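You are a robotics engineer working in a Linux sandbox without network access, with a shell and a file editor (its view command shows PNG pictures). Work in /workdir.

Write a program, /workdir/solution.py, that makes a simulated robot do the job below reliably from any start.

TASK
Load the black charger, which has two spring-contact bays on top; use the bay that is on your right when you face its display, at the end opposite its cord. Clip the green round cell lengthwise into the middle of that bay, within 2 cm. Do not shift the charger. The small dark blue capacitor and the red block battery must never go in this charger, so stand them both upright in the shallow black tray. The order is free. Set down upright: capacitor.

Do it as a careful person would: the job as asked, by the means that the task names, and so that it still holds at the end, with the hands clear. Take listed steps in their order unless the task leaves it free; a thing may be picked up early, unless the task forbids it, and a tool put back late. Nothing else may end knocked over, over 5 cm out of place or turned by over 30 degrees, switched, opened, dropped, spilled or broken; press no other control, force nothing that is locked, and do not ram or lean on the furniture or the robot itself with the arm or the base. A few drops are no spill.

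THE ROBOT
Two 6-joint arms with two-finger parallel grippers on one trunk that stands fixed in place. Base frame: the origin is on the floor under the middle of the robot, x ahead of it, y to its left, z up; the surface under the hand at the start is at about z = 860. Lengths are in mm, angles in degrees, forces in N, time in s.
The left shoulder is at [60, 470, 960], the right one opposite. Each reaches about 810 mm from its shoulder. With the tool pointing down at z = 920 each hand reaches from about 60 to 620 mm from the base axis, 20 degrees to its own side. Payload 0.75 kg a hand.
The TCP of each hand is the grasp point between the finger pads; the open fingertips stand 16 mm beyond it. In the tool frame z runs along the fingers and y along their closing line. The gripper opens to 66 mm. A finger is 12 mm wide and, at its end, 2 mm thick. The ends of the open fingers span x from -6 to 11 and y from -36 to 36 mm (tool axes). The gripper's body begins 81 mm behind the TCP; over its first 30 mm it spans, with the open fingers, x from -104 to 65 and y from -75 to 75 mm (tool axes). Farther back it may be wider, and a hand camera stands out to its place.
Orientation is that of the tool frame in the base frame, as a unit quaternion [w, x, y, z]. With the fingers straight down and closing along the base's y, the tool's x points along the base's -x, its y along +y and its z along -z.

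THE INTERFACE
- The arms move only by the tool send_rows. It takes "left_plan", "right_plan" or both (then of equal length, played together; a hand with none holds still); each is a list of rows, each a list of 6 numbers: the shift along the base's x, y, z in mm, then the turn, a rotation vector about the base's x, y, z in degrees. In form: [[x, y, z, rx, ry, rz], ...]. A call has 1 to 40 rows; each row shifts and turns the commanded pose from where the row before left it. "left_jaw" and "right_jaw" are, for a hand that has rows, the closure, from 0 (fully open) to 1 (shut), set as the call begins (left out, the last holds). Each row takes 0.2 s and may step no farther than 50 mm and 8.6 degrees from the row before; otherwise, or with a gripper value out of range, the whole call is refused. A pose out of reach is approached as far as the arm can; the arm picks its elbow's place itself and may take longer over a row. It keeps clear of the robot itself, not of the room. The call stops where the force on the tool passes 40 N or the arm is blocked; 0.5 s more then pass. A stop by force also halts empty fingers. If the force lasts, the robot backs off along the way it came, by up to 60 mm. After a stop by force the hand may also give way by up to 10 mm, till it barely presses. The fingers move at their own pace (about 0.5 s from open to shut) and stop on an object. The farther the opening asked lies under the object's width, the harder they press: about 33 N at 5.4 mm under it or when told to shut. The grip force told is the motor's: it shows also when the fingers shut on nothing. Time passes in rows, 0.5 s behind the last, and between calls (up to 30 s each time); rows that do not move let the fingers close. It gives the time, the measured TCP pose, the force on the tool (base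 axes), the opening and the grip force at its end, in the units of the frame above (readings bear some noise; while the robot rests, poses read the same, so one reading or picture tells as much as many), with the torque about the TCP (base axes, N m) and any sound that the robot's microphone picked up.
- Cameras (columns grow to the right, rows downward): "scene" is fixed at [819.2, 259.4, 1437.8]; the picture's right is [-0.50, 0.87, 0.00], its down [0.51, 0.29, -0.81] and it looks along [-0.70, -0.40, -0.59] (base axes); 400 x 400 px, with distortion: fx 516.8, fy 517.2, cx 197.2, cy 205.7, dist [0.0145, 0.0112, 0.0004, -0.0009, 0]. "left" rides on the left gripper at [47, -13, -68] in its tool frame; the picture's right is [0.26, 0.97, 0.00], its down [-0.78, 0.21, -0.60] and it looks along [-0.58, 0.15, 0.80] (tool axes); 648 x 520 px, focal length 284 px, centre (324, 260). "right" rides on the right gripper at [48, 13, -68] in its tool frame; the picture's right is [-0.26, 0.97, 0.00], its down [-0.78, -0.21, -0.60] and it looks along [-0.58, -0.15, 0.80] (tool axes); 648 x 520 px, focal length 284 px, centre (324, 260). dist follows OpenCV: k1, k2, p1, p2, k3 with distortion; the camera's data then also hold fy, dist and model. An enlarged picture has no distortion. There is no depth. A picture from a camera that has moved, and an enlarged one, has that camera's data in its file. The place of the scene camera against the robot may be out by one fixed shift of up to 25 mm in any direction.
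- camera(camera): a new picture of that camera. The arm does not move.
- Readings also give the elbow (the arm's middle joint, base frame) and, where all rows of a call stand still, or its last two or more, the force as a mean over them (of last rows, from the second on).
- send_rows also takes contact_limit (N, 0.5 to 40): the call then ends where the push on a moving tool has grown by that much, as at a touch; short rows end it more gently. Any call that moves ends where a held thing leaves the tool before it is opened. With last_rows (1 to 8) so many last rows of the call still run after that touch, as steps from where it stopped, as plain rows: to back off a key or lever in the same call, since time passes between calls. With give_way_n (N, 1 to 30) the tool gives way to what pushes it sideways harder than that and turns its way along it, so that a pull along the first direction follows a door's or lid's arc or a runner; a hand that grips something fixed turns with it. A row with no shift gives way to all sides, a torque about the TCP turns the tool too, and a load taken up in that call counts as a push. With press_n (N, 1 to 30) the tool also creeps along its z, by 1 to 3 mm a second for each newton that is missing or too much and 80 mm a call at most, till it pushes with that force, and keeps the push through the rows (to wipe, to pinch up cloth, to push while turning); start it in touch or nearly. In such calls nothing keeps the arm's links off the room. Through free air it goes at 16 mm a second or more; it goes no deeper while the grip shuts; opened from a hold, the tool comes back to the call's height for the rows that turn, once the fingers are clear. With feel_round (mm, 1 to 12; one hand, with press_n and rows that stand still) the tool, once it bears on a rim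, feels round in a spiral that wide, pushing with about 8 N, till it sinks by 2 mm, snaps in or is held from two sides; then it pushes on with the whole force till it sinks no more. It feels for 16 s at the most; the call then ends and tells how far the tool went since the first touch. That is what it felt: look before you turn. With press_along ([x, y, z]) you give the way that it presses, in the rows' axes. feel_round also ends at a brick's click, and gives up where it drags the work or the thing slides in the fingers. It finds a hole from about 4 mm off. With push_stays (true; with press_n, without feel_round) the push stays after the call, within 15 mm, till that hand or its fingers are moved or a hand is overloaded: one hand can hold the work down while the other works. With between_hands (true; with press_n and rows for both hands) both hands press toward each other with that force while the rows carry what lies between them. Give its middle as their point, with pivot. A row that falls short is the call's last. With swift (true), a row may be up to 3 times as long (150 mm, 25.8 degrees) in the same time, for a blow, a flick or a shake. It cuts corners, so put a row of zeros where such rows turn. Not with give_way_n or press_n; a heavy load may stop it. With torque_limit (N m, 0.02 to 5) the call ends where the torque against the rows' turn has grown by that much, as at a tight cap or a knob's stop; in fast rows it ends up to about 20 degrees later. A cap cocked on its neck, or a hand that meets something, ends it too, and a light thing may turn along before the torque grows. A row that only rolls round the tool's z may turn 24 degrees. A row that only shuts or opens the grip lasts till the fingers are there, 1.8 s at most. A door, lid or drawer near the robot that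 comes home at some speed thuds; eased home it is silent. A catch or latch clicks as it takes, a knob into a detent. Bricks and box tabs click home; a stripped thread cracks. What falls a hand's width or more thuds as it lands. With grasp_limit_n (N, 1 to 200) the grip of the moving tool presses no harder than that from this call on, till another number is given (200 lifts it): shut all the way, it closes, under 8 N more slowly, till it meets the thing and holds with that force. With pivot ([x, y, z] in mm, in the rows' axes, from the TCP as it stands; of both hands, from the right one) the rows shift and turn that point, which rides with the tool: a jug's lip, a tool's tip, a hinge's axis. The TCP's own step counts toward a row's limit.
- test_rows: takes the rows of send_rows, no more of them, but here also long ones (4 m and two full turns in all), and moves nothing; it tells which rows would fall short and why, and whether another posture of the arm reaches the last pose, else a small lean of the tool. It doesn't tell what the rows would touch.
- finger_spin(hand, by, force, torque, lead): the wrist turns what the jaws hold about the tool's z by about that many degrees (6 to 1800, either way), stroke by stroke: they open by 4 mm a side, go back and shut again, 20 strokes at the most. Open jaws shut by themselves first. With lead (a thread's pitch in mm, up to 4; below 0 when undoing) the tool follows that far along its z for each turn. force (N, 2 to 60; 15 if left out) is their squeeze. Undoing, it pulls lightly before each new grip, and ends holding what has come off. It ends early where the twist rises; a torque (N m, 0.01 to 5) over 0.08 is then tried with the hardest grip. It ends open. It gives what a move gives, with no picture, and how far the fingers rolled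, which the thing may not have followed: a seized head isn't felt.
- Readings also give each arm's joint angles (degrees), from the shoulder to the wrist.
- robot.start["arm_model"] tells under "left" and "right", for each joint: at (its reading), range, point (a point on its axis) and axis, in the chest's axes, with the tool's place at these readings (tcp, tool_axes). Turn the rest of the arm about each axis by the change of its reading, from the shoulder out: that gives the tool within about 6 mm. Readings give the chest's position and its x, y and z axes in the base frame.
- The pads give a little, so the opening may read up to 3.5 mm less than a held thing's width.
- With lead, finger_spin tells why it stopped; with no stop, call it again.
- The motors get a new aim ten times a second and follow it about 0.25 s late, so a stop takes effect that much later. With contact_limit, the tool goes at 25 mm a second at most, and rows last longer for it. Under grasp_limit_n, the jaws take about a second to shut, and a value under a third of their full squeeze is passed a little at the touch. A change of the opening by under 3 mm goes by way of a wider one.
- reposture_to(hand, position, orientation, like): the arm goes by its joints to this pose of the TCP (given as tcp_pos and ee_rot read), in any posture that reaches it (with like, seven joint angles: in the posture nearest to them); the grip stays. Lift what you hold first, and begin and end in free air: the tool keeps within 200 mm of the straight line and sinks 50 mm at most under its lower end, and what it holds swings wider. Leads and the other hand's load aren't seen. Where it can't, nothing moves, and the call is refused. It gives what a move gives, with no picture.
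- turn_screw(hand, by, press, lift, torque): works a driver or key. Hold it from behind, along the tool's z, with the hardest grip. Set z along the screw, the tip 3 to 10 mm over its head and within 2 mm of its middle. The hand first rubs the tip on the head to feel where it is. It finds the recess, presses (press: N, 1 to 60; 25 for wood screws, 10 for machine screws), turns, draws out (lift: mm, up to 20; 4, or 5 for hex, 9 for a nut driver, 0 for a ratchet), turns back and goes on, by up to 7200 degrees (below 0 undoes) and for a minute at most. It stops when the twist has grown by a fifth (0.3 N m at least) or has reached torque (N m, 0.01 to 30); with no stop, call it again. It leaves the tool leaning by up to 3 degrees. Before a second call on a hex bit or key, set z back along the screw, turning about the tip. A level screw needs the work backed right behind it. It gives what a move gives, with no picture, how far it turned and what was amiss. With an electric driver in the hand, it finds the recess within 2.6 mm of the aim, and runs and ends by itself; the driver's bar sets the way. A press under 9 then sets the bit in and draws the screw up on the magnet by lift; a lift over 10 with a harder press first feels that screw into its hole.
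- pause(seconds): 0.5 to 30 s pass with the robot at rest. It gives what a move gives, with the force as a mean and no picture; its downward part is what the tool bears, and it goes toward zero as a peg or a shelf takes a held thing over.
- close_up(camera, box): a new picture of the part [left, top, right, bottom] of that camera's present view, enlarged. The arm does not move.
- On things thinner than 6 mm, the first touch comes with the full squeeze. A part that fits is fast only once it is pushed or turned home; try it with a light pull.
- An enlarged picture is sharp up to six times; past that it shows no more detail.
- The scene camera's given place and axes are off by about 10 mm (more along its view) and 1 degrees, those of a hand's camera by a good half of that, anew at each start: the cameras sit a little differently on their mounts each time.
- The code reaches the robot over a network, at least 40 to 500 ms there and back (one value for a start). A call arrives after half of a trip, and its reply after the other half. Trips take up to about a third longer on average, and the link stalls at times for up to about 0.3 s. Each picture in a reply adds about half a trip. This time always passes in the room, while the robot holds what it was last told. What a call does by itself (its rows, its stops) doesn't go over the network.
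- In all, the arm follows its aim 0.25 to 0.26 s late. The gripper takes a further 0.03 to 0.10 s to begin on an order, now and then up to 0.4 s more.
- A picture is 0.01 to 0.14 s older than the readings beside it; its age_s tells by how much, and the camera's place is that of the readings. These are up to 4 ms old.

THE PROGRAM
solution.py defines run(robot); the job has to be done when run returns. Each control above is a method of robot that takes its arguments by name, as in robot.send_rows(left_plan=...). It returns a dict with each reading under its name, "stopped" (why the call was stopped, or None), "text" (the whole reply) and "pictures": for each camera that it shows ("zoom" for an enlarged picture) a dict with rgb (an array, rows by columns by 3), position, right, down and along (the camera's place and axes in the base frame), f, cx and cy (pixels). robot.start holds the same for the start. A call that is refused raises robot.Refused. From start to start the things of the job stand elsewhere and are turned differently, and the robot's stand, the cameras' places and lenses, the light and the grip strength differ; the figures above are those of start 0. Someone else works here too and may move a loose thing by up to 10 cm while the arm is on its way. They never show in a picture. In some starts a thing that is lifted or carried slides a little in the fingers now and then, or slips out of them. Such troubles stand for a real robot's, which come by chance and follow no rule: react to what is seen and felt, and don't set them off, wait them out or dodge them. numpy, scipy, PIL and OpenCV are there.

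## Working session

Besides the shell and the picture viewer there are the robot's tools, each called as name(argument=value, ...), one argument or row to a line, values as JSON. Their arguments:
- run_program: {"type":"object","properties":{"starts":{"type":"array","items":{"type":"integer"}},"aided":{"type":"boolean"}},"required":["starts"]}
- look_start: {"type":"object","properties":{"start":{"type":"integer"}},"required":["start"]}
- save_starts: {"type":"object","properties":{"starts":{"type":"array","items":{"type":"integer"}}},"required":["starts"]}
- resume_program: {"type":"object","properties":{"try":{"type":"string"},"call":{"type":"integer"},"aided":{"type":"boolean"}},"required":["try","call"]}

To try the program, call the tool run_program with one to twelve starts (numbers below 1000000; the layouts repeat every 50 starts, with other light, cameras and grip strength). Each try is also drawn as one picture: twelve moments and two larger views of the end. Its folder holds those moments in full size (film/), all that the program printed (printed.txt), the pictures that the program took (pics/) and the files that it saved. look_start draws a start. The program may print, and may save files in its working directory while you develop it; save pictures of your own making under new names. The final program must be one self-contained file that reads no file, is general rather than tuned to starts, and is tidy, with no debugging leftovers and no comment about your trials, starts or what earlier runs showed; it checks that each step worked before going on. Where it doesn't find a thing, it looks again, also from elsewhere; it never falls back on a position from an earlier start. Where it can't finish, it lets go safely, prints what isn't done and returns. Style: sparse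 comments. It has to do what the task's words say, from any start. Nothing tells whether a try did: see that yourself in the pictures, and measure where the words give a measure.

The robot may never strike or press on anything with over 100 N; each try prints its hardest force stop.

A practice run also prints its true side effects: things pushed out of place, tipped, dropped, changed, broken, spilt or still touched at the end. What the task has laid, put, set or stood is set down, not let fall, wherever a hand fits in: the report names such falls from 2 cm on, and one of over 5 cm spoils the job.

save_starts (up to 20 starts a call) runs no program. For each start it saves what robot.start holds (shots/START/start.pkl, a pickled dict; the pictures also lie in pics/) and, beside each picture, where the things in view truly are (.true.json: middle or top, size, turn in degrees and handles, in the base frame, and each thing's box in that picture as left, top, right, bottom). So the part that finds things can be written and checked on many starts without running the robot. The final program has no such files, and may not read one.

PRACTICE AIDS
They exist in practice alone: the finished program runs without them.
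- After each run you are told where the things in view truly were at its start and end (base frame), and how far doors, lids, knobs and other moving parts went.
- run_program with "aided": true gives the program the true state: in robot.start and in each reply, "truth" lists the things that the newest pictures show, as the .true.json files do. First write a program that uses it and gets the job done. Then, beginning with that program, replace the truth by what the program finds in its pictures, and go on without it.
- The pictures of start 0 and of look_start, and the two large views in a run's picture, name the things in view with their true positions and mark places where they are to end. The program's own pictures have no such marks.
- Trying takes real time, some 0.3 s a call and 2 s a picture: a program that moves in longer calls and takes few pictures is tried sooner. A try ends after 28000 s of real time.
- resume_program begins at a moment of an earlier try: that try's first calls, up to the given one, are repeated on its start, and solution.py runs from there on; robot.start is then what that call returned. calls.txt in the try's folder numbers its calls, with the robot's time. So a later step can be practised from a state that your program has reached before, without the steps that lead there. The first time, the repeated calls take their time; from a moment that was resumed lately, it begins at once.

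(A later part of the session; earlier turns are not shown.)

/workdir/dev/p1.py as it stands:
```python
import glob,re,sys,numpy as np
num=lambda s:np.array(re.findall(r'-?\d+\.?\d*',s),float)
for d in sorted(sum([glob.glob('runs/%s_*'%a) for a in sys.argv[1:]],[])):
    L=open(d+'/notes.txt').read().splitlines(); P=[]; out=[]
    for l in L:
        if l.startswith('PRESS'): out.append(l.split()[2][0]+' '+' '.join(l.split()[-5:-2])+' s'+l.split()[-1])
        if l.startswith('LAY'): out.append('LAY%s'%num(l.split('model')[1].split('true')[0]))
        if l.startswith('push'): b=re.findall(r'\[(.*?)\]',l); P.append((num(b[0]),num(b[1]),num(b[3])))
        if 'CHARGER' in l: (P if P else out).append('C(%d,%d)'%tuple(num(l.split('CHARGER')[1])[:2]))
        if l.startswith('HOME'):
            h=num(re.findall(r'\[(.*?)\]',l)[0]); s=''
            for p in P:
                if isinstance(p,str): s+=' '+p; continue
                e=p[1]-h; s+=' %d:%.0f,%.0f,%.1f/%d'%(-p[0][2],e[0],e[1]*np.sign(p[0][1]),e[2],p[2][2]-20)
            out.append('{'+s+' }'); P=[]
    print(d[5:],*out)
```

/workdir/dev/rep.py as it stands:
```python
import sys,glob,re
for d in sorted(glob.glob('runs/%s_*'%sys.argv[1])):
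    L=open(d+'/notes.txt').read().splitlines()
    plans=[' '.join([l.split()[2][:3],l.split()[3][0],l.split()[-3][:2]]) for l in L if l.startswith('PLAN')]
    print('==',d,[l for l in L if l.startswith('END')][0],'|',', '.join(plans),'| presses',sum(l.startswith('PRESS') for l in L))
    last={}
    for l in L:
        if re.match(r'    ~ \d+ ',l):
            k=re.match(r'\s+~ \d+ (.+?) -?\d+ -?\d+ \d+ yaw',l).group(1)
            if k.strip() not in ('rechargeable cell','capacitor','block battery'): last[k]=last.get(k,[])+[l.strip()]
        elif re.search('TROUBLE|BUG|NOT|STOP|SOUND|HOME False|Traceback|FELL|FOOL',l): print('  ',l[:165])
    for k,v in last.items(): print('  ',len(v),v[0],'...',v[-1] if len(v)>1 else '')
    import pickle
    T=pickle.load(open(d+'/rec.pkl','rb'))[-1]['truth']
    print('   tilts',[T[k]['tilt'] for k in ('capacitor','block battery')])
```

run_program(
  starts=[5022,6023,1003,3015,103,1531,2232,3325,4427,5510],
  aided=true,
)

```text
start 5022: the program ran to its end; ended at 504 s after 323 calls; force stops 0; side effects: none; picture: runs/031_start5022/film.png
truly, at the start (base frame, mm): rechargeable cell middle [363.0, -39.0, 867.0], turned 0.0 degrees; right charger bay top [448.0, 0.0, 896.0], turned 0.0 degrees; capacitor middle [419.0, 94.0, 875.0], turned 10.0 degrees; antistatic tray top [380.0, -250.0, 863.0], turned 0.0 degrees; block battery middle [390.0, 184.0, 884.0], turned -94.0 degrees; antistatic tray middle [380.0, -250.0, 871.0], turned 0.0 degrees; cell charger middle [430.0, 0.0, 883.0], turned 0.0 degrees; cell charger cord middle [451.0, 152.0, 878.0]; cell charger plug middle [440.0, 250.0, 881.0], turned 0.0 degrees; supply lead plug middle [538.0, -50.0, 863.0], turned -90.0 degrees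; antistatic brush middle [490.0, 170.0, 868.0], turned 0.0 degrees; cleaning cloth middle [318.0, 318.0, 861.0]; blue audio board middle [535.0, 232.0, 865.0], turned -98.0 degrees; four-port controller board middle [576.0, -374.0, 882.0], turned -90.0 degrees; fan push switch middle [630.0, -341.0, 903.0], slid to -0.0 (shut 0.0, open 3.0); supply lead middle [616.0, 49.0, 863.0]
truly, at the end (base frame, mm): rechargeable cell middle [448.0, 3.0, 903.0], turned 1.0 degrees; right charger bay top [448.0, 3.0, 896.0], turned 1.0 degrees; capacitor middle [348.0, -255.0, 879.0], turned 16.0 degrees; antistatic tray top [380.0, -255.0, 863.0], turned 3.0 degrees; block battery middle [416.0, -251.0, 888.0], turned 15.0 degrees; cleaning cloth middle [318.0, 318.0, 861.0]; antistatic tray middle [380.0, -255.0, 871.0], turned 3.0 degrees; cell charger cord middle [451.0, 154.0, 878.0]; four-port controller board middle [576.0, -374.0, 882.0], turned -90.0 degrees; antistatic brush middle [490.0, 171.0, 868.0], turned -1.0 degrees; card loader board middle [590.0, -513.0, 882.0], turned -88.0 degrees; fan push switch middle [630.0, -341.0, 903.0], slid to -0.0 (shut 0.0, open 3.0); disc hub middle [620.0, -503.0, 919.0], turned to -0.0 degrees (shut 0.0, open 360.0); left contact spring middle [414.0, -23.0, 903.0], slid to -0.0 (shut 0.0, open 3.0); silicone soldering mat middle [614.0, -447.0, 864.0], turned -89.0 degrees; printed fan bracket middle [650.0, -351.0, 890.0], turned -94.0 degrees
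truly, parts that move: fan push switch slides from 0 (shut) to 3 (open) mm: -0 at the start, -0 to -0 on the way, -0 at the end; bath start button slides from 0 (shut) to 2 (open) mm: -0 at the start, -0 to -0 on the way, -0 at the end; ultrasonic bath power switch turns from -12 (shut) to 12 (open) degrees: -12 at the start, -12 to -12 on the way, -12 at the end; voltage dial turns from 0 (shut) to 240 (open) degrees: 0 at the start, 0 to 0 on the way, 0 at the end; left contact spring slides from 0 (shut) to 3 (open) mm: -0 at the start, -0 to -0 on the way, -0 at the end; right contact spring slides from 0 (shut) to 3 (open) mm: -0 at the start, -0 to 1.2 on the way, 1.1 at the end; disc hub turns from 0 (shut) to 360 (open) degrees: -0 at the start, -0 to -0 on the way, -0 at the end; fan rotor turns from 0 (shut) to 360 (open) degrees: 0 at the start, 0 to 0 on the way, 0 at the end
TROUBLE 100 the right hand was stopped: stopped in row 18 (right hand): the held thing left the tool; the commanded pose i
TROUBLE 112 no hand has a safe way to move the battery
TROUBLE 115 no hand has a safe way to move the battery
TROUBLE 118 no hand has a safe way to move the battery
Done: the battery in the tray
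Done: the capacitor in the tray
Done: the cell in the charger

start 6023: the program ran to its end; ended at 392 s after 320 calls; force stops 0; side effects: none; picture: runs/031_start6023/film.png
truly, at the start (base frame, mm): rechargeable cell middle [298.0, -113.0, 867.0], turned 0.0 degrees; right charger bay top [448.0, 0.0, 896.0], turned 0.0 degrees; capacitor middle [346.0, 60.0, 875.0], turned -9.0 degrees; antistatic tray top [380.0, -250.0, 863.0], turned 0.0 degrees; block battery middle [330.0, 216.0, 884.0], turned 103.0 degrees; antistatic tray middle [380.0, -250.0, 871.0], turned 0.0 degrees; left contact spring middle [413.0, -25.0, 903.0], slid to -0.0 (shut 0.0, open 3.0); cell charger middle [430.0, 0.0, 883.0], turned 0.0 degrees; cell charger cord middle [451.0, 152.0, 878.0]; right contact spring middle [448.0, -25.0, 903.0], slid to -0.0 (shut 0.0, open 3.0); cell charger plug middle [440.0, 250.0, 881.0], turned 0.0 degrees; cleaning cloth middle [318.0, 318.0, 861.0]; antistatic brush middle [490.0, 170.0, 868.0], turned 0.0 degrees; four-port controller board middle [576.0, -374.0, 882.0], turned -90.0 degrees; supply lead plug middle [538.0, -50.0, 863.0], turned -90.0 degrees; fan push switch middle [630.0, -341.0, 903.0], slid to -0.0 (shut 0.0, open 3.0)
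truly, at the end (base frame, mm): rechargeable cell middle [450.0, 1.0, 903.0], turned 0.0 degrees; right charger bay top [449.0, 1.0, 896.0], turned 0.0 degrees; capacitor middle [412.0, -249.0, 879.0], turned 1.0 degrees; antistatic tray top [380.0, -250.0, 863.0], turned 0.0 degrees; block battery middle [350.0, -250.0, 888.0], turned 90.0 degrees; cleaning cloth middle [318.0, 318.0, 861.0]; antistatic tray middle [380.0, -250.0, 871.0], turned 0.0 degrees; cell charger plug middle [440.0, 251.0, 881.0], turned 0.0 degrees; cell charger cord middle [451.0, 153.0, 878.0]; four-port controller board middle [576.0, -374.0, 882.0], turned -90.0 degrees; antistatic brush middle [491.0, 171.0, 868.0], turned -1.0 degrees; card loader board middle [590.0, -513.0, 882.0], turned -88.0 degrees; fan push switch middle [630.0, -341.0, 903.0], slid to -0.0 (shut 0.0, open 3.0); disc hub middle [620.0, -503.0, 919.0], turned to -0.0 degrees (shut 0.0, open 360.0); left contact spring middle [414.0, -25.0, 903.0], slid to -0.0 (shut 0.0, open 3.0); silicone soldering mat middle [614.0, -447.0, 864.0], turned -89.0 degrees
truly, parts that move: left contact spring slides from 0 (shut) to 3 (open) mm: -0 at the start, -0 to -0 on the way, -0 at the end; right contact spring slides from 0 (shut) to 3 (open) mm: -0 at the start, -0 to 1.8 on the way, 1.2 at the end; fan push switch slides from 0 (shut) to 3 (open) mm: -0 at the start, -0 to -0 on the way, -0 at the end; ultrasonic bath power switch turns from -12 (shut) to 12 (open) degrees: -12 at the start, -12 to -12 on the way, -12 at the end; disc hub turns from 0 (shut) to 360 (open) degrees: -0 at the start, -0 to -0 on the way, -0 at the end; fan rotor turns from 0 (shut) to 360 (open) degrees: 0 at the start, 0 to 0 on the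 way, 0 at the end; bath start button slides from 0 (shut) to 2 (open) mm: -0 at the start, -0 to -0 on the way, -0 at the end; reset lever turns from 0 (shut) to 22 (open) degrees: -0 at the start, -0 to -0 on the way, -0 at the end
Done: the battery in the tray
Done: the capacitor in the tray
Done: the cell in the charger

start 1003: the program ran to its end; ended at 404 s after 240 calls; force stops 0; side effects: none; picture: runs/031_start1003/film.png
truly, at the start (base frame, mm): rechargeable cell middle [330.0, -194.0, 867.0], turned 0.0 degrees; right charger bay top [498.0, 0.0, 896.0], turned 0.0 degrees; capacitor middle [407.0, 81.0, 875.0], turned -173.0 degrees; antistatic tray top [430.0, -250.0, 863.0], turned 0.0 degrees; block battery middle [330.0, 209.0, 884.0], turned 96.0 degrees; antistatic tray middle [430.0, -250.0, 871.0], turned 0.0 degrees; cell charger middle [480.0, 0.0, 883.0], turned 0.0 degrees; cell charger cord middle [501.0, 152.0, 878.0]; cell charger plug middle [490.0, 250.0, 881.0], turned 0.0 degrees; antistatic brush middle [540.0, 170.0, 868.0], turned 0.0 degrees; cleaning cloth middle [368.0, 318.0, 861.0]; supply lead plug middle [588.0, -50.0, 863.0], turned -90.0 degrees; blue audio board middle [585.0, 232.0, 865.0], turned -98.0 degrees; four-port controller board middle [626.0, -374.0, 882.0], turned -90.0 degrees; supply lead middle [666.0, 49.0, 863.0]; fan push switch middle [680.0, -341.0, 903.0], slid to -0.0 (shut 0.0, open 3.0)
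truly, at the end (base frame, mm): rechargeable cell middle [494.0, 2.0, 903.0], turned 1.0 degrees; right charger bay top [496.0, 1.0, 896.0], turned 1.0 degrees; capacitor middle [464.0, -249.0, 879.0], turned 120.0 degrees; antistatic tray top [431.0, -249.0, 863.0], turned 0.0 degrees; block battery middle [404.0, -247.0, 888.0], turned 92.0 degrees; cleaning cloth middle [368.0, 318.0, 861.0]; antistatic tray middle [431.0, -249.0, 871.0], turned 0.0 degrees; cell charger plug middle [490.0, 250.0, 881.0], turned 0.0 degrees; lab beaker middle [575.0, 390.0, 907.0], turned -90.0 degrees; jug of flux cleaner middle [555.0, 500.0, 923.0], turned 0.0 degrees; cell charger cord middle [500.0, 153.0, 878.0]; four-port controller board middle [626.0, -374.0, 882.0], turned -90.0 degrees; antistatic brush middle [540.0, 170.0, 868.0], turned 0.0 degrees; blue audio board middle [585.0, 232.0, 865.0], turned -98.0 degrees; left contact spring middle [461.0, -25.0, 903.0], slid to -0.0 (shut 0.0, open 3.0); card loader board middle [640.0, -513.0, 882.0], turned -88.0 degrees
truly, parts that move: fan push switch slides from 0 (shut) to 3 (open) mm: -0 at the start, -0 to -0 on the way, -0 at the end; ultrasonic bath power switch turns from -12 (shut) to 12 (open) degrees: -12 at the start, -12 to -12 on the way, -12 at the end; left contact spring slides from 0 (shut) to 3 (open) mm: -0 at the start, -0 to -0 on the way, -0 at the end; right contact spring slides from 0 (shut) to 3 (open) mm: -0 at the start, -0 to 1.2 on the way, 1.1 at the end; disc hub turns from 0 (shut) to 360 (open) degrees: -0 at the start, -0 to -0 on the way, -0 at the end; voltage dial turns from 0 (shut) to 240 (open) degrees: 0 at the start, 0 to 0 on the way, 0 at the end; bench supply power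 switch turns from -12 (shut) to 12 (open) degrees: -12 at the start, -12 to -12 on the way, -12 at the end; fan rotor turns from 0 (shut) to 360 (open) degrees: 0 at the start, 0 to 0 on the way, 0 at the end
Done: the battery in the tray
Done: the capacitor in the tray
Done: the cell in the charger

start 3015: the program ran to its end; ended at 436 s after 268 calls; force stops 0; side effects: none; picture: runs/031_start3015/film.png
truly, at the start (base frame, mm): rechargeable cell middle [321.0, -70.0, 867.0], turned 0.0 degrees; right charger bay top [498.0, 0.0, 896.0], turned 0.0 degrees; capacitor middle [429.0, 101.0, 875.0], turned 2.0 degrees; antistatic tray top [430.0, -250.0, 863.0], turned 0.0 degrees; block battery middle [339.0, 179.0, 884.0], turned -104.0 degrees; antistatic tray middle [430.0, -250.0, 871.0], turned 0.0 degrees; cell charger middle [480.0, 0.0, 883.0], turned 0.0 degrees; cell charger cord middle [501.0, 152.0, 878.0]; cell charger plug middle [490.0, 250.0, 881.0], turned 0.0 degrees; cleaning cloth middle [368.0, 318.0, 861.0]; antistatic brush middle [540.0, 170.0, 868.0], turned 0.0 degrees; supply lead plug middle [588.0, -50.0, 863.0], turned -90.0 degrees; four-port controller board middle [626.0, -374.0, 882.0], turned -90.0 degrees; fan push switch middle [680.0, -341.0, 903.0], slid to -0.0 (shut 0.0, open 3.0); blue audio board middle [585.0, 232.0, 865.0], turned -98.0 degrees; printed fan bracket middle [700.0, -351.0, 890.0], turned -94.0 degrees
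truly, at the end (base frame, mm): rechargeable cell middle [499.0, 2.0, 903.0], turned 1.0 degrees; right charger bay top [498.0, 1.0, 896.0], turned 1.0 degrees; capacitor middle [464.0, -247.0, 879.0], turned -1.0 degrees; antistatic tray top [430.0, -250.0, 863.0], turned 0.0 degrees; block battery middle [401.0, -249.0, 888.0], turned -90.0 degrees; cleaning cloth middle [368.0, 318.0, 861.0]; antistatic tray middle [430.0, -250.0, 871.0], turned 0.0 degrees; cell charger plug middle [490.0, 250.0, 881.0], turned 0.0 degrees; cell charger cord middle [501.0, 153.0, 878.0]; antistatic brush middle [540.0, 170.0, 868.0], turned 0.0 degrees; four-port controller board middle [626.0, -374.0, 882.0], turned -90.0 degrees; left contact spring middle [463.0, -25.0, 903.0], slid to -0.0 (shut 0.0, open 3.0); card loader board middle [640.0, -513.0, 882.0], turned -88.0 degrees
truly, parts that move: fan push switch slides from 0 (shut) to 3 (open) mm: -0 at the start, -0 to -0 on the way, -0 at the end; bath start button slides from 0 (shut) to 2 (open) mm: -0 at the start, -0 to -0 on the way, -0 at the end; ultrasonic bath power switch turns from -12 (shut) to 12 (open) degrees: -12 at the start, -12 to -12 on the way, -12 at the end; voltage dial turns from 0 (shut) to 240 (open) degrees: 0 at the start, 0 to 0 on the way, 0 at the end; left contact spring slides from 0 (shut) to 3 (open) mm: -0 at the start, -0 to -0 on the way, -0 at the end; right contact spring slides from 0 (shut) to 3 (open) mm: -0 at the start, -0 to 1.1 on the way, 1.1 at the end; disc hub turns from 0 (shut) to 360 (open) degrees: -0 at the start, -0 to -0 on the way, -0 at the end; fan rotor turns from 0 (shut) to 360 (open) degrees: 0 at the start, 0 to 0 on the way, 0 at the end
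Done: the battery in the tray
Done: the capacitor in the tray
Done: the cell in the charger

start 103: the program ran to its end; ended at 327 s after 233 calls; force stops 0; side effects: none; picture: runs/031_start103/film.png
truly, at the start (base frame, mm): rechargeable cell middle [330.0, -194.0, 867.0], turned 0.0 degrees; right charger bay top [498.0, 0.0, 896.0], turned 0.0 degrees; capacitor middle [407.0, 81.0, 875.0], turned -173.0 degrees; antistatic tray top [430.0, -250.0, 863.0], turned 0.0 degrees; block battery middle [330.0, 209.0, 884.0], turned 96.0 degrees; antistatic tray middle [430.0, -250.0, 871.0], turned 0.0 degrees; cell charger middle [480.0, 0.0, 883.0], turned 0.0 degrees; cell charger cord middle [501.0, 152.0, 878.0]; cell charger plug middle [490.0, 250.0, 881.0], turned 0.0 degrees; antistatic brush middle [540.0, 170.0, 868.0], turned 0.0 degrees; cleaning cloth middle [368.0, 318.0, 861.0]; supply lead plug middle [588.0, -50.0, 863.0], turned -90.0 degrees; four-port controller board middle [626.0, -374.0, 882.0], turned -90.0 degrees; blue audio board middle [585.0, 232.0, 865.0], turned -98.0 degrees; fan push switch middle [680.0, -341.0, 903.0], slid to -0.0 (shut 0.0, open 3.0); printed fan bracket middle [700.0, -351.0, 890.0], turned -94.0 degrees
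truly, at the end (base frame, mm): rechargeable cell middle [498.0, 1.0, 903.0], turned 0.0 degrees; right charger bay top [498.0, 0.0, 896.0], turned 0.0 degrees; capacitor middle [462.0, -249.0, 879.0], turned 149.0 degrees; antistatic tray top [432.0, -249.0, 863.0], turned 0.0 degrees; block battery middle [402.0, -247.0, 888.0], turned 108.0 degrees; cleaning cloth middle [368.0, 318.0, 861.0]; antistatic tray middle [432.0, -249.0, 871.0], turned 0.0 degrees; cell charger plug middle [490.0, 250.0, 881.0], turned 0.0 degrees; lab beaker middle [575.0, 390.0, 907.0], turned -90.0 degrees; jug of flux cleaner middle [556.0, 500.0, 923.0], turned 0.0 degrees; cell charger cord middle [501.0, 152.0, 878.0]; four-port controller board middle [626.0, -374.0, 882.0], turned -90.0 degrees; antistatic brush middle [540.0, 170.0, 868.0], turned 0.0 degrees; blue audio board middle [585.0, 232.0, 865.0], turned -98.0 degrees; left contact spring middle [463.0, -25.0, 903.0], slid to -0.0 (shut 0.0, open 3.0); card loader board middle [640.0, -513.0, 882.0], turned -88.0 degrees
truly, parts that move: fan push switch slides from 0 (shut) to 3 (open) mm: -0 at the start, -0 to -0 on the way, -0 at the end; bath start button slides from 0 (shut) to 2 (open) mm: -0 at the start, -0 to -0 on the way, -0 at the end; ultrasonic bath power switch turns from -12 (shut) to 12 (open) degrees: -12 at the start, -12 to -12 on the way, -12 at the end; left contact spring slides from 0 (shut) to 3 (open) mm: -0 at the start, -0 to -0 on the way, -0 at the end; right contact spring slides from 0 (shut) to 3 (open) mm: -0 at the start, -0 to 1.2 on the way, 1.2 at the end; disc hub turns from 0 (shut) to 360 (open) degrees: -0 at the start, -0 to -0 on the way, -0 at the end; fan rotor turns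 from 0 (shut) to 360 (open) degrees: 0 at the start, 0 to 0 on the way, 0 at the end; reset lever turns from 0 (shut) to 22 (open) degrees: -0 at the start, -0 to -0 on the way, -0 at the end
Done: the battery in the tray
Done: the capacitor in the tray
Done: the cell in the charger

start 1531: the program ran to its end; ended at 360 s after 239 calls; force stops 0; side effects: none; picture: runs/031_start1531/film.png
truly, at the start (base frame, mm): rechargeable cell middle [318.0, -82.0, 867.0], turned 0.0 degrees; right charger bay top [448.0, 50.0, 896.0], turned 0.0 degrees; capacitor middle [256.0, 101.0, 875.0], turned 108.0 degrees; antistatic tray top [380.0, -200.0, 863.0], turned 0.0 degrees; block battery middle [380.0, 218.0, 884.0], turned 102.0 degrees; cell charger middle [430.0, 50.0, 883.0], turned 0.0 degrees; cell charger cord middle [451.0, 202.0, 878.0]; antistatic tray middle [380.0, -200.0, 871.0], turned 0.0 degrees; cell charger plug middle [440.0, 300.0, 881.0], turned 0.0 degrees; antistatic brush middle [490.0, 220.0, 868.0], turned 0.0 degrees; cleaning cloth middle [318.0, 368.0, 861.0]; supply lead plug middle [538.0, 0.0, 863.0], turned -90.0 degrees; blue audio board middle [535.0, 282.0, 865.0], turned -98.0 degrees; supply lead middle [616.0, 99.0, 863.0]; four-port controller board middle [576.0, -324.0, 882.0], turned -90.0 degrees; lab beaker middle [525.0, 440.0, 907.0], turned -90.0 degrees
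truly, at the end (base frame, mm): rechargeable cell middle [447.0, 51.0, 903.0], turned 0.0 degrees; right charger bay top [448.0, 50.0, 896.0], turned 0.0 degrees; capacitor middle [412.0, -198.0, 879.0], turned 87.0 degrees; antistatic tray top [381.0, -199.0, 863.0], turned 0.0 degrees; block battery middle [350.0, -199.0, 888.0], turned 90.0 degrees; cleaning cloth middle [318.0, 368.0, 861.0]; cell charger plug middle [440.0, 300.0, 881.0], turned 0.0 degrees; antistatic tray middle [381.0, -199.0, 871.0], turned 0.0 degrees; lab beaker middle [525.0, 440.0, 907.0], turned -90.0 degrees; cell charger cord middle [451.0, 202.0, 878.0]; antistatic brush middle [490.0, 220.0, 868.0], turned 0.0 degrees; blue audio board middle [535.0, 282.0, 865.0], turned -98.0 degrees; four-port controller board middle [576.0, -324.0, 882.0], turned -90.0 degrees; card loader board middle [590.0, -463.0, 882.0], turned -88.0 degrees; disc hub middle [620.0, -453.0, 919.0], turned to -0.0 degrees (shut 0.0, open 360.0); cell charger middle [430.0, 50.0, 883.0], turned 0.0 degrees
truly, parts that move: ultrasonic bath power switch turns from -12 (shut) to 12 (open) degrees: -12 at the start, -12 to -12 on the way, -12 at the end; left contact spring slides from 0 (shut) to 3 (open) mm: -0 at the start, -0 to -0 on the way, -0 at the end; right contact spring slides from 0 (shut) to 3 (open) mm: -0 at the start, -0 to 1.1 on the way, 1.1 at the end; disc hub turns from 0 (shut) to 360 (open) degrees: -0 at the start, -0 to -0 on the way, -0 at the end; fan push switch slides from 0 (shut) to 3 (open) mm: -0 at the start, -0 to -0 on the way, -0 at the end; bath start button slides from 0 (shut) to 2 (open) mm: -0 at the start, -0 to -0 on the way, -0 at the end; reset lever turns from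 0 (shut) to 22 (open) degrees: -0 at the start, -0 to -0 on the way, -0 at the end; voltage dial turns from 0 (shut) to 240 (open) degrees: 0 at the start, 0 to 0 on the way, 0 at the end
Done: the battery in the tray
Done: the capacitor in the tray
Done: the cell in the charger

start 2232: the program ran to its end; ended at 279 s after 225 calls; force stops 0; side effects: none; picture: runs/031_start2232/film.png
truly, at the start (base frame, mm): rechargeable cell middle [253.0, -46.0, 867.0], turned 0.0 degrees; right charger bay top [448.0, 50.0, 896.0], turned 0.0 degrees; capacitor middle [331.0, 70.0, 875.0], turned -133.0 degrees; antistatic tray top [380.0, -200.0, 863.0], turned 0.0 degrees; block battery middle [270.0, 227.0, 884.0], turned -26.0 degrees; antistatic tray middle [380.0, -200.0, 871.0], turned 0.0 degrees; left contact spring middle [413.0, 25.0, 903.0], slid to -0.0 (shut 0.0, open 3.0); cell charger middle [430.0, 50.0, 883.0], turned 0.0 degrees; cell charger cord middle [451.0, 202.0, 878.0]; cell charger plug middle [440.0, 300.0, 881.0], turned 0.0 degrees; antistatic brush middle [490.0, 220.0, 868.0], turned 0.0 degrees; cleaning cloth middle [318.0, 368.0, 861.0]; supply lead plug middle [538.0, 0.0, 863.0], turned -90.0 degrees; four-port controller board middle [576.0, -324.0, 882.0], turned -90.0 degrees; blue audio board middle [535.0, 282.0, 865.0], turned -98.0 degrees; fan push switch middle [630.0, -291.0, 903.0], slid to -0.0 (shut 0.0, open 3.0)
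truly, at the end (base frame, mm): rechargeable cell middle [447.0, 51.0, 903.0], turned 0.0 degrees; right charger bay top [448.0, 50.0, 896.0], turned 0.0 degrees; capacitor middle [413.0, -200.0, 879.0], turned -133.0 degrees; antistatic tray top [381.0, -200.0, 863.0], turned 0.0 degrees; block battery middle [351.0, -199.0, 888.0], turned -90.0 degrees; cleaning cloth middle [318.0, 368.0, 861.0]; cell charger plug middle [440.0, 300.0, 881.0], turned 0.0 degrees; antistatic tray middle [381.0, -200.0, 871.0], turned 0.0 degrees; lab beaker middle [525.0, 440.0, 907.0], turned -90.0 degrees; cell charger cord middle [451.0, 202.0, 878.0]; antistatic brush middle [490.0, 220.0, 868.0], turned 0.0 degrees; blue audio board middle [535.0, 282.0, 865.0], turned -98.0 degrees; four-port controller board middle [576.0, -324.0, 882.0], turned -90.0 degrees; card loader board middle [590.0, -463.0, 882.0], turned -88.0 degrees; disc hub middle [620.0, -453.0, 919.0], turned to -0.0 degrees (shut 0.0, open 360.0); cell charger middle [430.0, 50.0, 883.0], turned 0.0 degrees
truly, parts that move: left contact spring slides from 0 (shut) to 3 (open) mm: -0 at the start, -0 to -0 on the way, -0 at the end; fan push switch slides from 0 (shut) to 3 (open) mm: -0 at the start, -0 to -0 on the way, -0 at the end; ultrasonic bath power switch turns from -12 (shut) to 12 (open) degrees: -12 at the start, -12 to -12 on the way, -12 at the end; right contact spring slides from 0 (shut) to 3 (open) mm: -0 at the start, -0 to 1.4 on the way, 1.1 at the end; disc hub turns from 0 (shut) to 360 (open) degrees: -0 at the start, -0 to -0 on the way, -0 at the end; bath start button slides from 0 (shut) to 2 (open) mm: -0 at the start, -0 to -0 on the way, -0 at the end; reset lever turns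 from 0 (shut) to 22 (open) degrees: -0 at the start, -0 to -0 on the way, -0 at the end; voltage dial turns from 0 (shut) to 240 (open) degrees: 0 at the start, 0 to 0 on the way, 0 at the end
Done: the battery in the tray
Done: the capacitor in the tray
Done: the cell in the charger

start 3325: the program ran to its end; ended at 427 s after 272 calls; force stops 0; side effects: none; picture: runs/031_start3325/film.png
truly, at the start (base frame, mm): rechargeable cell middle [323.0, -46.0, 867.0], turned 0.0 degrees; right charger bay top [448.0, 50.0, 896.0], turned 0.0 degrees; capacitor middle [211.0, 162.0, 875.0], turned 72.0 degrees; antistatic tray top [380.0, -200.0, 863.0], turned 0.0 degrees; block battery middle [427.0, 353.0, 884.0], turned -2.0 degrees; antistatic tray middle [380.0, -200.0, 871.0], turned 0.0 degrees; cell charger cord middle [451.0, 202.0, 878.0]; cell charger middle [430.0, 50.0, 883.0], turned 0.0 degrees; cell charger plug middle [440.0, 300.0, 881.0], turned 0.0 degrees; antistatic brush middle [490.0, 220.0, 868.0], turned 0.0 degrees; cleaning cloth middle [318.0, 368.0, 861.0]; supply lead plug middle [538.0, 0.0, 863.0], turned -90.0 degrees; blue audio board middle [535.0, 282.0, 865.0], turned -98.0 degrees; supply lead middle [616.0, 99.0, 863.0]; lab beaker middle [525.0, 440.0, 907.0], turned -90.0 degrees; four-port controller board middle [576.0, -324.0, 882.0], turned -90.0 degrees
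truly, at the end (base frame, mm): rechargeable cell middle [448.0, 51.0, 903.0], turned 0.0 degrees; right charger bay top [448.0, 51.0, 896.0], turned 0.0 degrees; capacitor middle [426.0, -198.0, 879.0], turned 63.0 degrees; antistatic tray top [380.0, -200.0, 863.0], turned 0.0 degrees; block battery middle [348.0, -199.0, 888.0], turned -1.0 degrees; cleaning cloth middle [318.0, 368.0, 861.0]; cell charger plug middle [440.0, 300.0, 881.0], turned 0.0 degrees; antistatic tray middle [380.0, -200.0, 871.0], turned 0.0 degrees; cell charger cord middle [451.0, 203.0, 878.0]; lab beaker middle [525.0, 440.0, 907.0], turned -90.0 degrees; antistatic brush middle [490.0, 220.0, 868.0], turned 0.0 degrees; blue audio board middle [535.0, 282.0, 865.0], turned -98.0 degrees; four-port controller board middle [576.0, -324.0, 882.0], turned -90.0 degrees; card loader board middle [590.0, -463.0, 882.0], turned -88.0 degrees; ultrasonic bath power switch middle [617.0, 374.0, 891.0], turned to -12.0 degrees (shut -12.0, open 12.0); disc hub middle [620.0, -453.0, 919.0], turned to -0.0 degrees (shut 0.0, open 360.0)
truly, parts that move: ultrasonic bath power switch turns from -12 (shut) to 12 (open) degrees: -12 at the start, -12 to -12 on the way, -12 at the end; bath start button slides from 0 (shut) to 2 (open) mm: -0 at the start, -0 to -0 on the way, -0 at the end; left contact spring slides from 0 (shut) to 3 (open) mm: -0 at the start, -0 to -0 on the way, -0 at the end; right contact spring slides from 0 (shut) to 3 (open) mm: -0 at the start, -0 to 1.8 on the way, 1.2 at the end; disc hub turns from 0 (shut) to 360 (open) degrees: -0 at the start, -0 to -0 on the way, -0 at the end; fan push switch slides from 0 (shut) to 3 (open) mm: -0 at the start, -0 to -0 on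 the way, -0 at the end; bath lid turns from 0 (shut) to 105 (open) degrees: -0 at the start, -0 to -0 on the way, -0 at the end; reset lever turns from 0 (shut) to 22 (open) degrees: -0 at the start, -0 to -0 on the way, -0 at the end
Done: the battery in the tray
Done: the capacitor in the tray
Done: the cell in the charger

start 4427: the program ran to its end; ended at 496 s after 277 calls; force stops 0; side effects: none; picture: runs/031_start4427/film.png
truly, at the start (base frame, mm): rechargeable cell middle [452.0, -97.0, 867.0], turned 0.0 degrees; right charger bay top [448.0, 50.0, 896.0], turned 0.0 degrees; capacitor middle [240.0, 160.0, 875.0], turned -130.0 degrees; antistatic tray top [380.0, -200.0, 863.0], turned 0.0 degrees; block battery middle [298.0, 256.0, 884.0], turned 72.0 degrees; antistatic tray middle [380.0, -200.0, 871.0], turned 0.0 degrees; left contact spring middle [413.0, 25.0, 903.0], slid to -0.0 (shut 0.0, open 3.0); cell charger middle [430.0, 50.0, 883.0], turned 0.0 degrees; cell charger cord middle [451.0, 202.0, 878.0]; cell charger plug middle [440.0, 300.0, 881.0], turned 0.0 degrees; supply lead plug middle [538.0, 0.0, 863.0], turned -90.0 degrees; antistatic brush middle [490.0, 220.0, 868.0], turned 0.0 degrees; four-port controller board middle [576.0, -324.0, 882.0], turned -90.0 degrees; cleaning cloth middle [318.0, 368.0, 861.0]; fan push switch middle [630.0, -291.0, 903.0], slid to -0.0 (shut 0.0, open 3.0); printed fan bracket middle [650.0, -301.0, 890.0], turned -94.0 degrees
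truly, at the end (base frame, mm): rechargeable cell middle [448.0, 51.0, 903.0], turned 0.0 degrees; right charger bay top [447.0, 50.0, 896.0], turned 0.0 degrees; capacitor middle [413.0, -200.0, 879.0], turned -128.0 degrees; antistatic tray top [380.0, -200.0, 863.0], turned 0.0 degrees; block battery middle [351.0, -199.0, 888.0], turned 91.0 degrees; cleaning cloth middle [318.0, 368.0, 861.0]; cell charger plug middle [440.0, 300.0, 881.0], turned 0.0 degrees; antistatic tray middle [380.0, -200.0, 871.0], turned 0.0 degrees; lab beaker middle [525.0, 440.0, 907.0], turned -90.0 degrees; cell charger cord middle [451.0, 202.0, 878.0]; antistatic brush middle [490.0, 220.0, 868.0], turned 0.0 degrees; four-port controller board middle [576.0, -324.0, 882.0], turned -90.0 degrees; card loader board middle [590.0, -463.0, 882.0], turned -88.0 degrees; disc hub middle [620.0, -453.0, 919.0], turned to -0.0 degrees (shut 0.0, open 360.0); cell charger middle [430.0, 50.0, 883.0], turned 0.0 degrees; left contact spring middle [412.0, 25.0, 903.0], slid to -0.0 (shut 0.0, open 3.0)
truly, parts that move: left contact spring slides from 0 (shut) to 3 (open) mm: -0 at the start, -0 to -0 on the way, -0 at the end; fan push switch slides from 0 (shut) to 3 (open) mm: -0 at the start, -0 to -0 on the way, -0 at the end; ultrasonic bath power switch turns from -12 (shut) to 12 (open) degrees: -12 at the start, -12 to -12 on the way, -12 at the end; right contact spring slides from 0 (shut) to 3 (open) mm: -0 at the start, -0 to 1.2 on the way, 1.2 at the end; disc hub turns from 0 (shut) to 360 (open) degrees: -0 at the start, -0 to -0 on the way, -0 at the end; fan rotor turns from 0 (shut) to 360 (open) degrees: 0 at the start, 0 to 0 on the way, 0 at the end; reset lever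 turns from 0 (shut) to 22 (open) degrees: -0 at the start, -0 to -0 on the way, -0 at the end; bath start button slides from 0 (shut) to 2 (open) mm: -0 at the start, -0 to -0 on the way, -0 at the end
Done: the battery in the tray
Done: the capacitor in the tray
Done: the cell in the charger

start 5510: the program ran to its end; ended at 348 s after 255 calls; force stops 0; side effects: none; picture: runs/031_start5510/film.png
truly, at the start (base frame, mm): rechargeable cell middle [419.0, -15.0, 867.0], turned 0.0 degrees; right charger bay top [448.0, 100.0, 896.0], turned 0.0 degrees; capacitor middle [405.0, 191.0, 875.0], turned 61.0 degrees; antistatic tray top [380.0, -150.0, 863.0], turned 0.0 degrees; block battery middle [420.0, 431.0, 884.0], turned -23.0 degrees; cell charger cord middle [451.0, 252.0, 878.0]; antistatic tray middle [380.0, -150.0, 871.0], turned 0.0 degrees; left contact spring middle [413.0, 75.0, 903.0], slid to -0.0 (shut 0.0, open 3.0); cell charger plug middle [440.0, 350.0, 881.0], turned 0.0 degrees; cell charger middle [430.0, 100.0, 883.0], turned 0.0 degrees; antistatic brush middle [490.0, 270.0, 868.0], turned 0.0 degrees; cleaning cloth middle [318.0, 418.0, 861.0]; blue audio board middle [535.0, 332.0, 865.0], turned -98.0 degrees; supply lead plug middle [538.0, 50.0, 863.0], turned -90.0 degrees; supply lead middle [616.0, 149.0, 863.0]; lab beaker middle [525.0, 490.0, 907.0], turned -90.0 degrees
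truly, at the end (base frame, mm): rechargeable cell middle [448.0, 98.0, 903.0], turned -1.0 degrees; right charger bay top [448.0, 97.0, 896.0], turned -1.0 degrees; capacitor middle [426.0, -137.0, 879.0], turned 15.0 degrees; antistatic tray top [381.0, -151.0, 863.0], turned 0.0 degrees; block battery middle [348.0, -155.0, 888.0], turned -153.0 degrees; cleaning cloth middle [318.0, 418.0, 861.0]; cell charger plug middle [440.0, 350.0, 881.0], turned 0.0 degrees; cell charger cord middle [452.0, 251.0, 878.0]; antistatic brush middle [490.0, 270.0, 868.0], turned 0.0 degrees; antistatic tray middle [381.0, -151.0, 871.0], turned 0.0 degrees; lab beaker middle [525.0, 490.0, 907.0], turned -90.0 degrees; blue audio board middle [535.0, 332.0, 865.0], turned -98.0 degrees; four-port controller board middle [576.0, -274.0, 882.0], turned -90.0 degrees; cell charger middle [431.0, 98.0, 883.0], turned -1.0 degrees; left contact spring middle [413.0, 72.0, 903.0], slid to -0.0 (shut 0.0, open 3.0); card loader board middle [590.0, -413.0, 882.0], turned -88.0 degrees
truly, parts that move: left contact spring slides from 0 (shut) to 3 (open) mm: -0 at the start, -0 to -0 on the way, -0 at the end; ultrasonic bath power switch turns from -12 (shut) to 12 (open) degrees: -12 at the start, -12 to -12 on the way, -12 at the end; voltage dial turns from 0 (shut) to 240 (open) degrees: 0 at the start, 0 to 0 on the way, 0 at the end; right contact spring slides from 0 (shut) to 3 (open) mm: -0 at the start, -0 to 1.2 on the way, 1.1 at the end; fan push switch slides from 0 (shut) to 3 (open) mm: -0 at the start, -0 to -0 on the way, -0 at the end; disc hub turns from 0 (shut) to 360 (open) degrees: -0 at the start, -0 to -0 on the way, -0 at the end; bath start button slides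 from 0 (shut) to 2 (open) mm: -0 at the start, -0 to -0 on the way, -0 at the end; bath lid turns from 0 (shut) to 105 (open) degrees: -0 at the start, -0 to -0 on the way, -0 at the end
Done: the battery in the tray
Done: the capacitor in the tray
Done: the cell in the charger
```

```bash
cd /workdir && python3 dev/rep.py 031 | head -80 && python3 dev/p1.py 031
```

```text
== runs/031_start1003 END 240 404.2 | bat l be, bat r tr, cap r tr, cel r ba | presses 1
   1 ~ 153 TRAY 431 -249 871 yaw 0.0 tilt 0 ... 
   2 ~ 193 CHARGER 480 1 883 yaw 0.0 tilt 0 ... ~ 216 CHARGER 478 1 883 yaw 1.0 tilt 0
   tilts [0, 0]
== runs/031_start103 END 233 326.8 | bat l be, bat r tr, cap r tr, cel r ba | presses 1
     STOP 203 stopped in row 2 (right hand): the held thing left the tool; the commanded pose is now the measured one
   1 ~ 150 TRAY 432 -249 871 yaw 0.0 tilt 0 ... 
   tilts [0, 0]
== runs/031_start1531 END 239 359.8 | bat l be, bat r tr, cap r tr, cel l ba | presses 1
   1 ~ 150 TRAY 381 -199 871 yaw 0.0 tilt 0 ... 
   tilts [0, 0]
== runs/031_start2232 END 225 279.3 | bat l be, bat r tr, cap r tr, cel l ba | presses 1
   1 ~ 140 TRAY 381 -200 871 yaw 0.0 tilt 0 ... 
   tilts [0, 0]
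== runs/031_start3015 END 268 436.1 | bat l be, bat r tr, cap l be, cap r tr, cel l ba | presses 1
   2 ~ 219 CHARGER 480 1 883 yaw 0.0 tilt 0 ... ~ 220 CHARGER 480 1 883 yaw 1.0 tilt 0
   tilts [0, 0]
== runs/031_start3325 END 272 426.6 | bat l be, bat r tr, cap l be, cap r tr, cel l ba | presses 1
   1 ~ 215 CHARGER 430 51 883 yaw 0.0 tilt 0 ... 
   tilts [0, 0]
== runs/031_start4427 END 277 496.1 | bat l be, bat r tr, cap l be, cap r tr, cel r be, cel l ba | presses 1
   tilts [0, 0]
== runs/031_start5022 END 323 504.1 | bat l be, bat r tr, cap l be, cap r tr, cel l ba, bat r tr | presses 1
     STOP 100 stopped in row 18 (right hand): the held thing left the tool; the commanded pose is now the measured one
   PRINT TROUBLE 100 the right hand was stopped: stopped in row 18 (right hand): the held thing left the tool; the commanded pose i
   PRINT TROUBLE 112 no hand has a safe way to move the battery
   PRINT TROUBLE 115 no hand has a safe way to move the battery
   PRINT TROUBLE 118 no hand has a safe way to move the battery
   1 ~ 100 TRAY 380 -255 871 yaw 3.0 tilt 0 ... 
   1 ~ 222 CHARGER 431 2 883 yaw 1.0 tilt 0 ... 
   tilts [0, 0]
== runs/031_start5510 END 255 348.3 | bat l tr, cap l tr, cel l ba | presses 2
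   2 ~ 137 TRAY 380 -151 871 yaw 0.0 tilt 0 ... ~ 138 TRAY 381 -151 871 yaw 0.0 tilt 0
   2 ~ 196 CHARGER 431 98 883 yaw 0.0 tilt 0 ... ~ 197 CHARGER 431 98 883 yaw -1.0 tilt 0
   tilts [0, 0]
== runs/031_start6023 END 320 392.3 | bat l be, bat r tr, cap r tr, cap r tr, cel l ba, cel r ba | presses 3
   HOME False [457.5   7.1 911.2] rise 5.6
     STOP 231 stopped in row 2 (left hand): the held thing left the tool; the commanded pose is now the measured one
   HOME False [455.6   6.  911.2] rise 5.3
   9 ~ 200 CHARGER 430 -1 883 yaw -1.0 tilt 0 ... ~ 296 CHARGER 431 0 883 yaw 0.0 tilt 0
   tilts [0, 0]
031_start1003 LAY[17.5  1.8  6.8] C(480,1) r y93 p-39 r-4 s553 { 4:0,-1,1.2/0 } { 4:2,-2,0.5/0 C(478,1) }
031_start103 LAY[17.6  3.2 10.8] r y94 p-39 r-4 s555 { 4:-0,-0,3.4/3 7:-0,0,3.4/3 10:0,2,1.5/3 } { 4:-0,0,-1.1/0 }
031_start1531 LAY[17.1  1.4  8.9] l y-88 p-20 r0 s540 { 4:0,2,1.5/0 } { 4:2,-0,0.2/0 }
031_start2232 LAY[17.1  1.8  9.4] l y91 p19 r0 s543 { 4:-3,2,5.4/4 7:-3,5,-1.0/0 } { 4:0,-1,-2.0/0 }
031_start3015 C(480,1) LAY[17.3  3.6  7.5] C(480,1) l y-93 p-39 r4 s552 { 4:1,2,2.4/0 7:1,3,-1.5/0 } { 4:-1,-1,0.0/0 }
031_start3325 C(430,51) LAY[18.   2.3  7.9] l y91 p19 r0 s541 { 4:-0,2,7.9/5 7:-0,6,3.9/3 10:0,8,-0.9/0 } { 4:0,-1,-1.9/0 }
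031_start4427 LAY[16.6  0.8 10.6] l y89 p19 r0 s544 { 4:-2,2,-0.4/0 } { 4:0,0,-1.5/0 }
031_start5022 C(431,2) LAY[17.1  3.3  7.5] l y-91 p-29 r4 s543 { 4:-0,1,0.2/0 } { 4:1,-0,-0.8/0 }
031_start5510 LAY[19.6  1.4 11. ] l y-89 p-10 r0 s536 { 4:-2,0,7.5/4 7:-1,3,6.9/4 10:-2,7,2.4/0 13:-1,9,-1.7/0 C(431,98) C(431,98) } { 4:1,-1,-1.3/0 } l y-89 p-10 r0 s538 { 4:-1,1,0.4/0 } { 4:-0,-0,-1.1/0 }
031_start6023 LAY[17.   0.9 11.2] l y-93 p-29 r4 s547 { 4:0,0,3.3/3 7:1,0,2.8/3 C(430,-1) 10:-3,0,-5.6/4 C(428,0) } C(428,-1) { 4:-1,-1,0.1/3 } l y-94 p-29 r4 s548 { 4:0,-0,4.0/3 7:-0,0,3.7/3 10:-0,1,3.6/3 13:-1,2,3.3/3 16:-1,2,3.0/3 C(427,-1) 19:-2,2,2.5/3 } { 4:-1,-3,-1.8/3 } C(428,0) C(427,0) LAY[19.   1.1 10.8] r y90 p-19 r-4 s563 { 4:-4,1,4.8/2 C(427,1) 7:-4,2,0.4/0 C(430,1) } { 4:-0,-0,0.3/0 C(431,0) }
```

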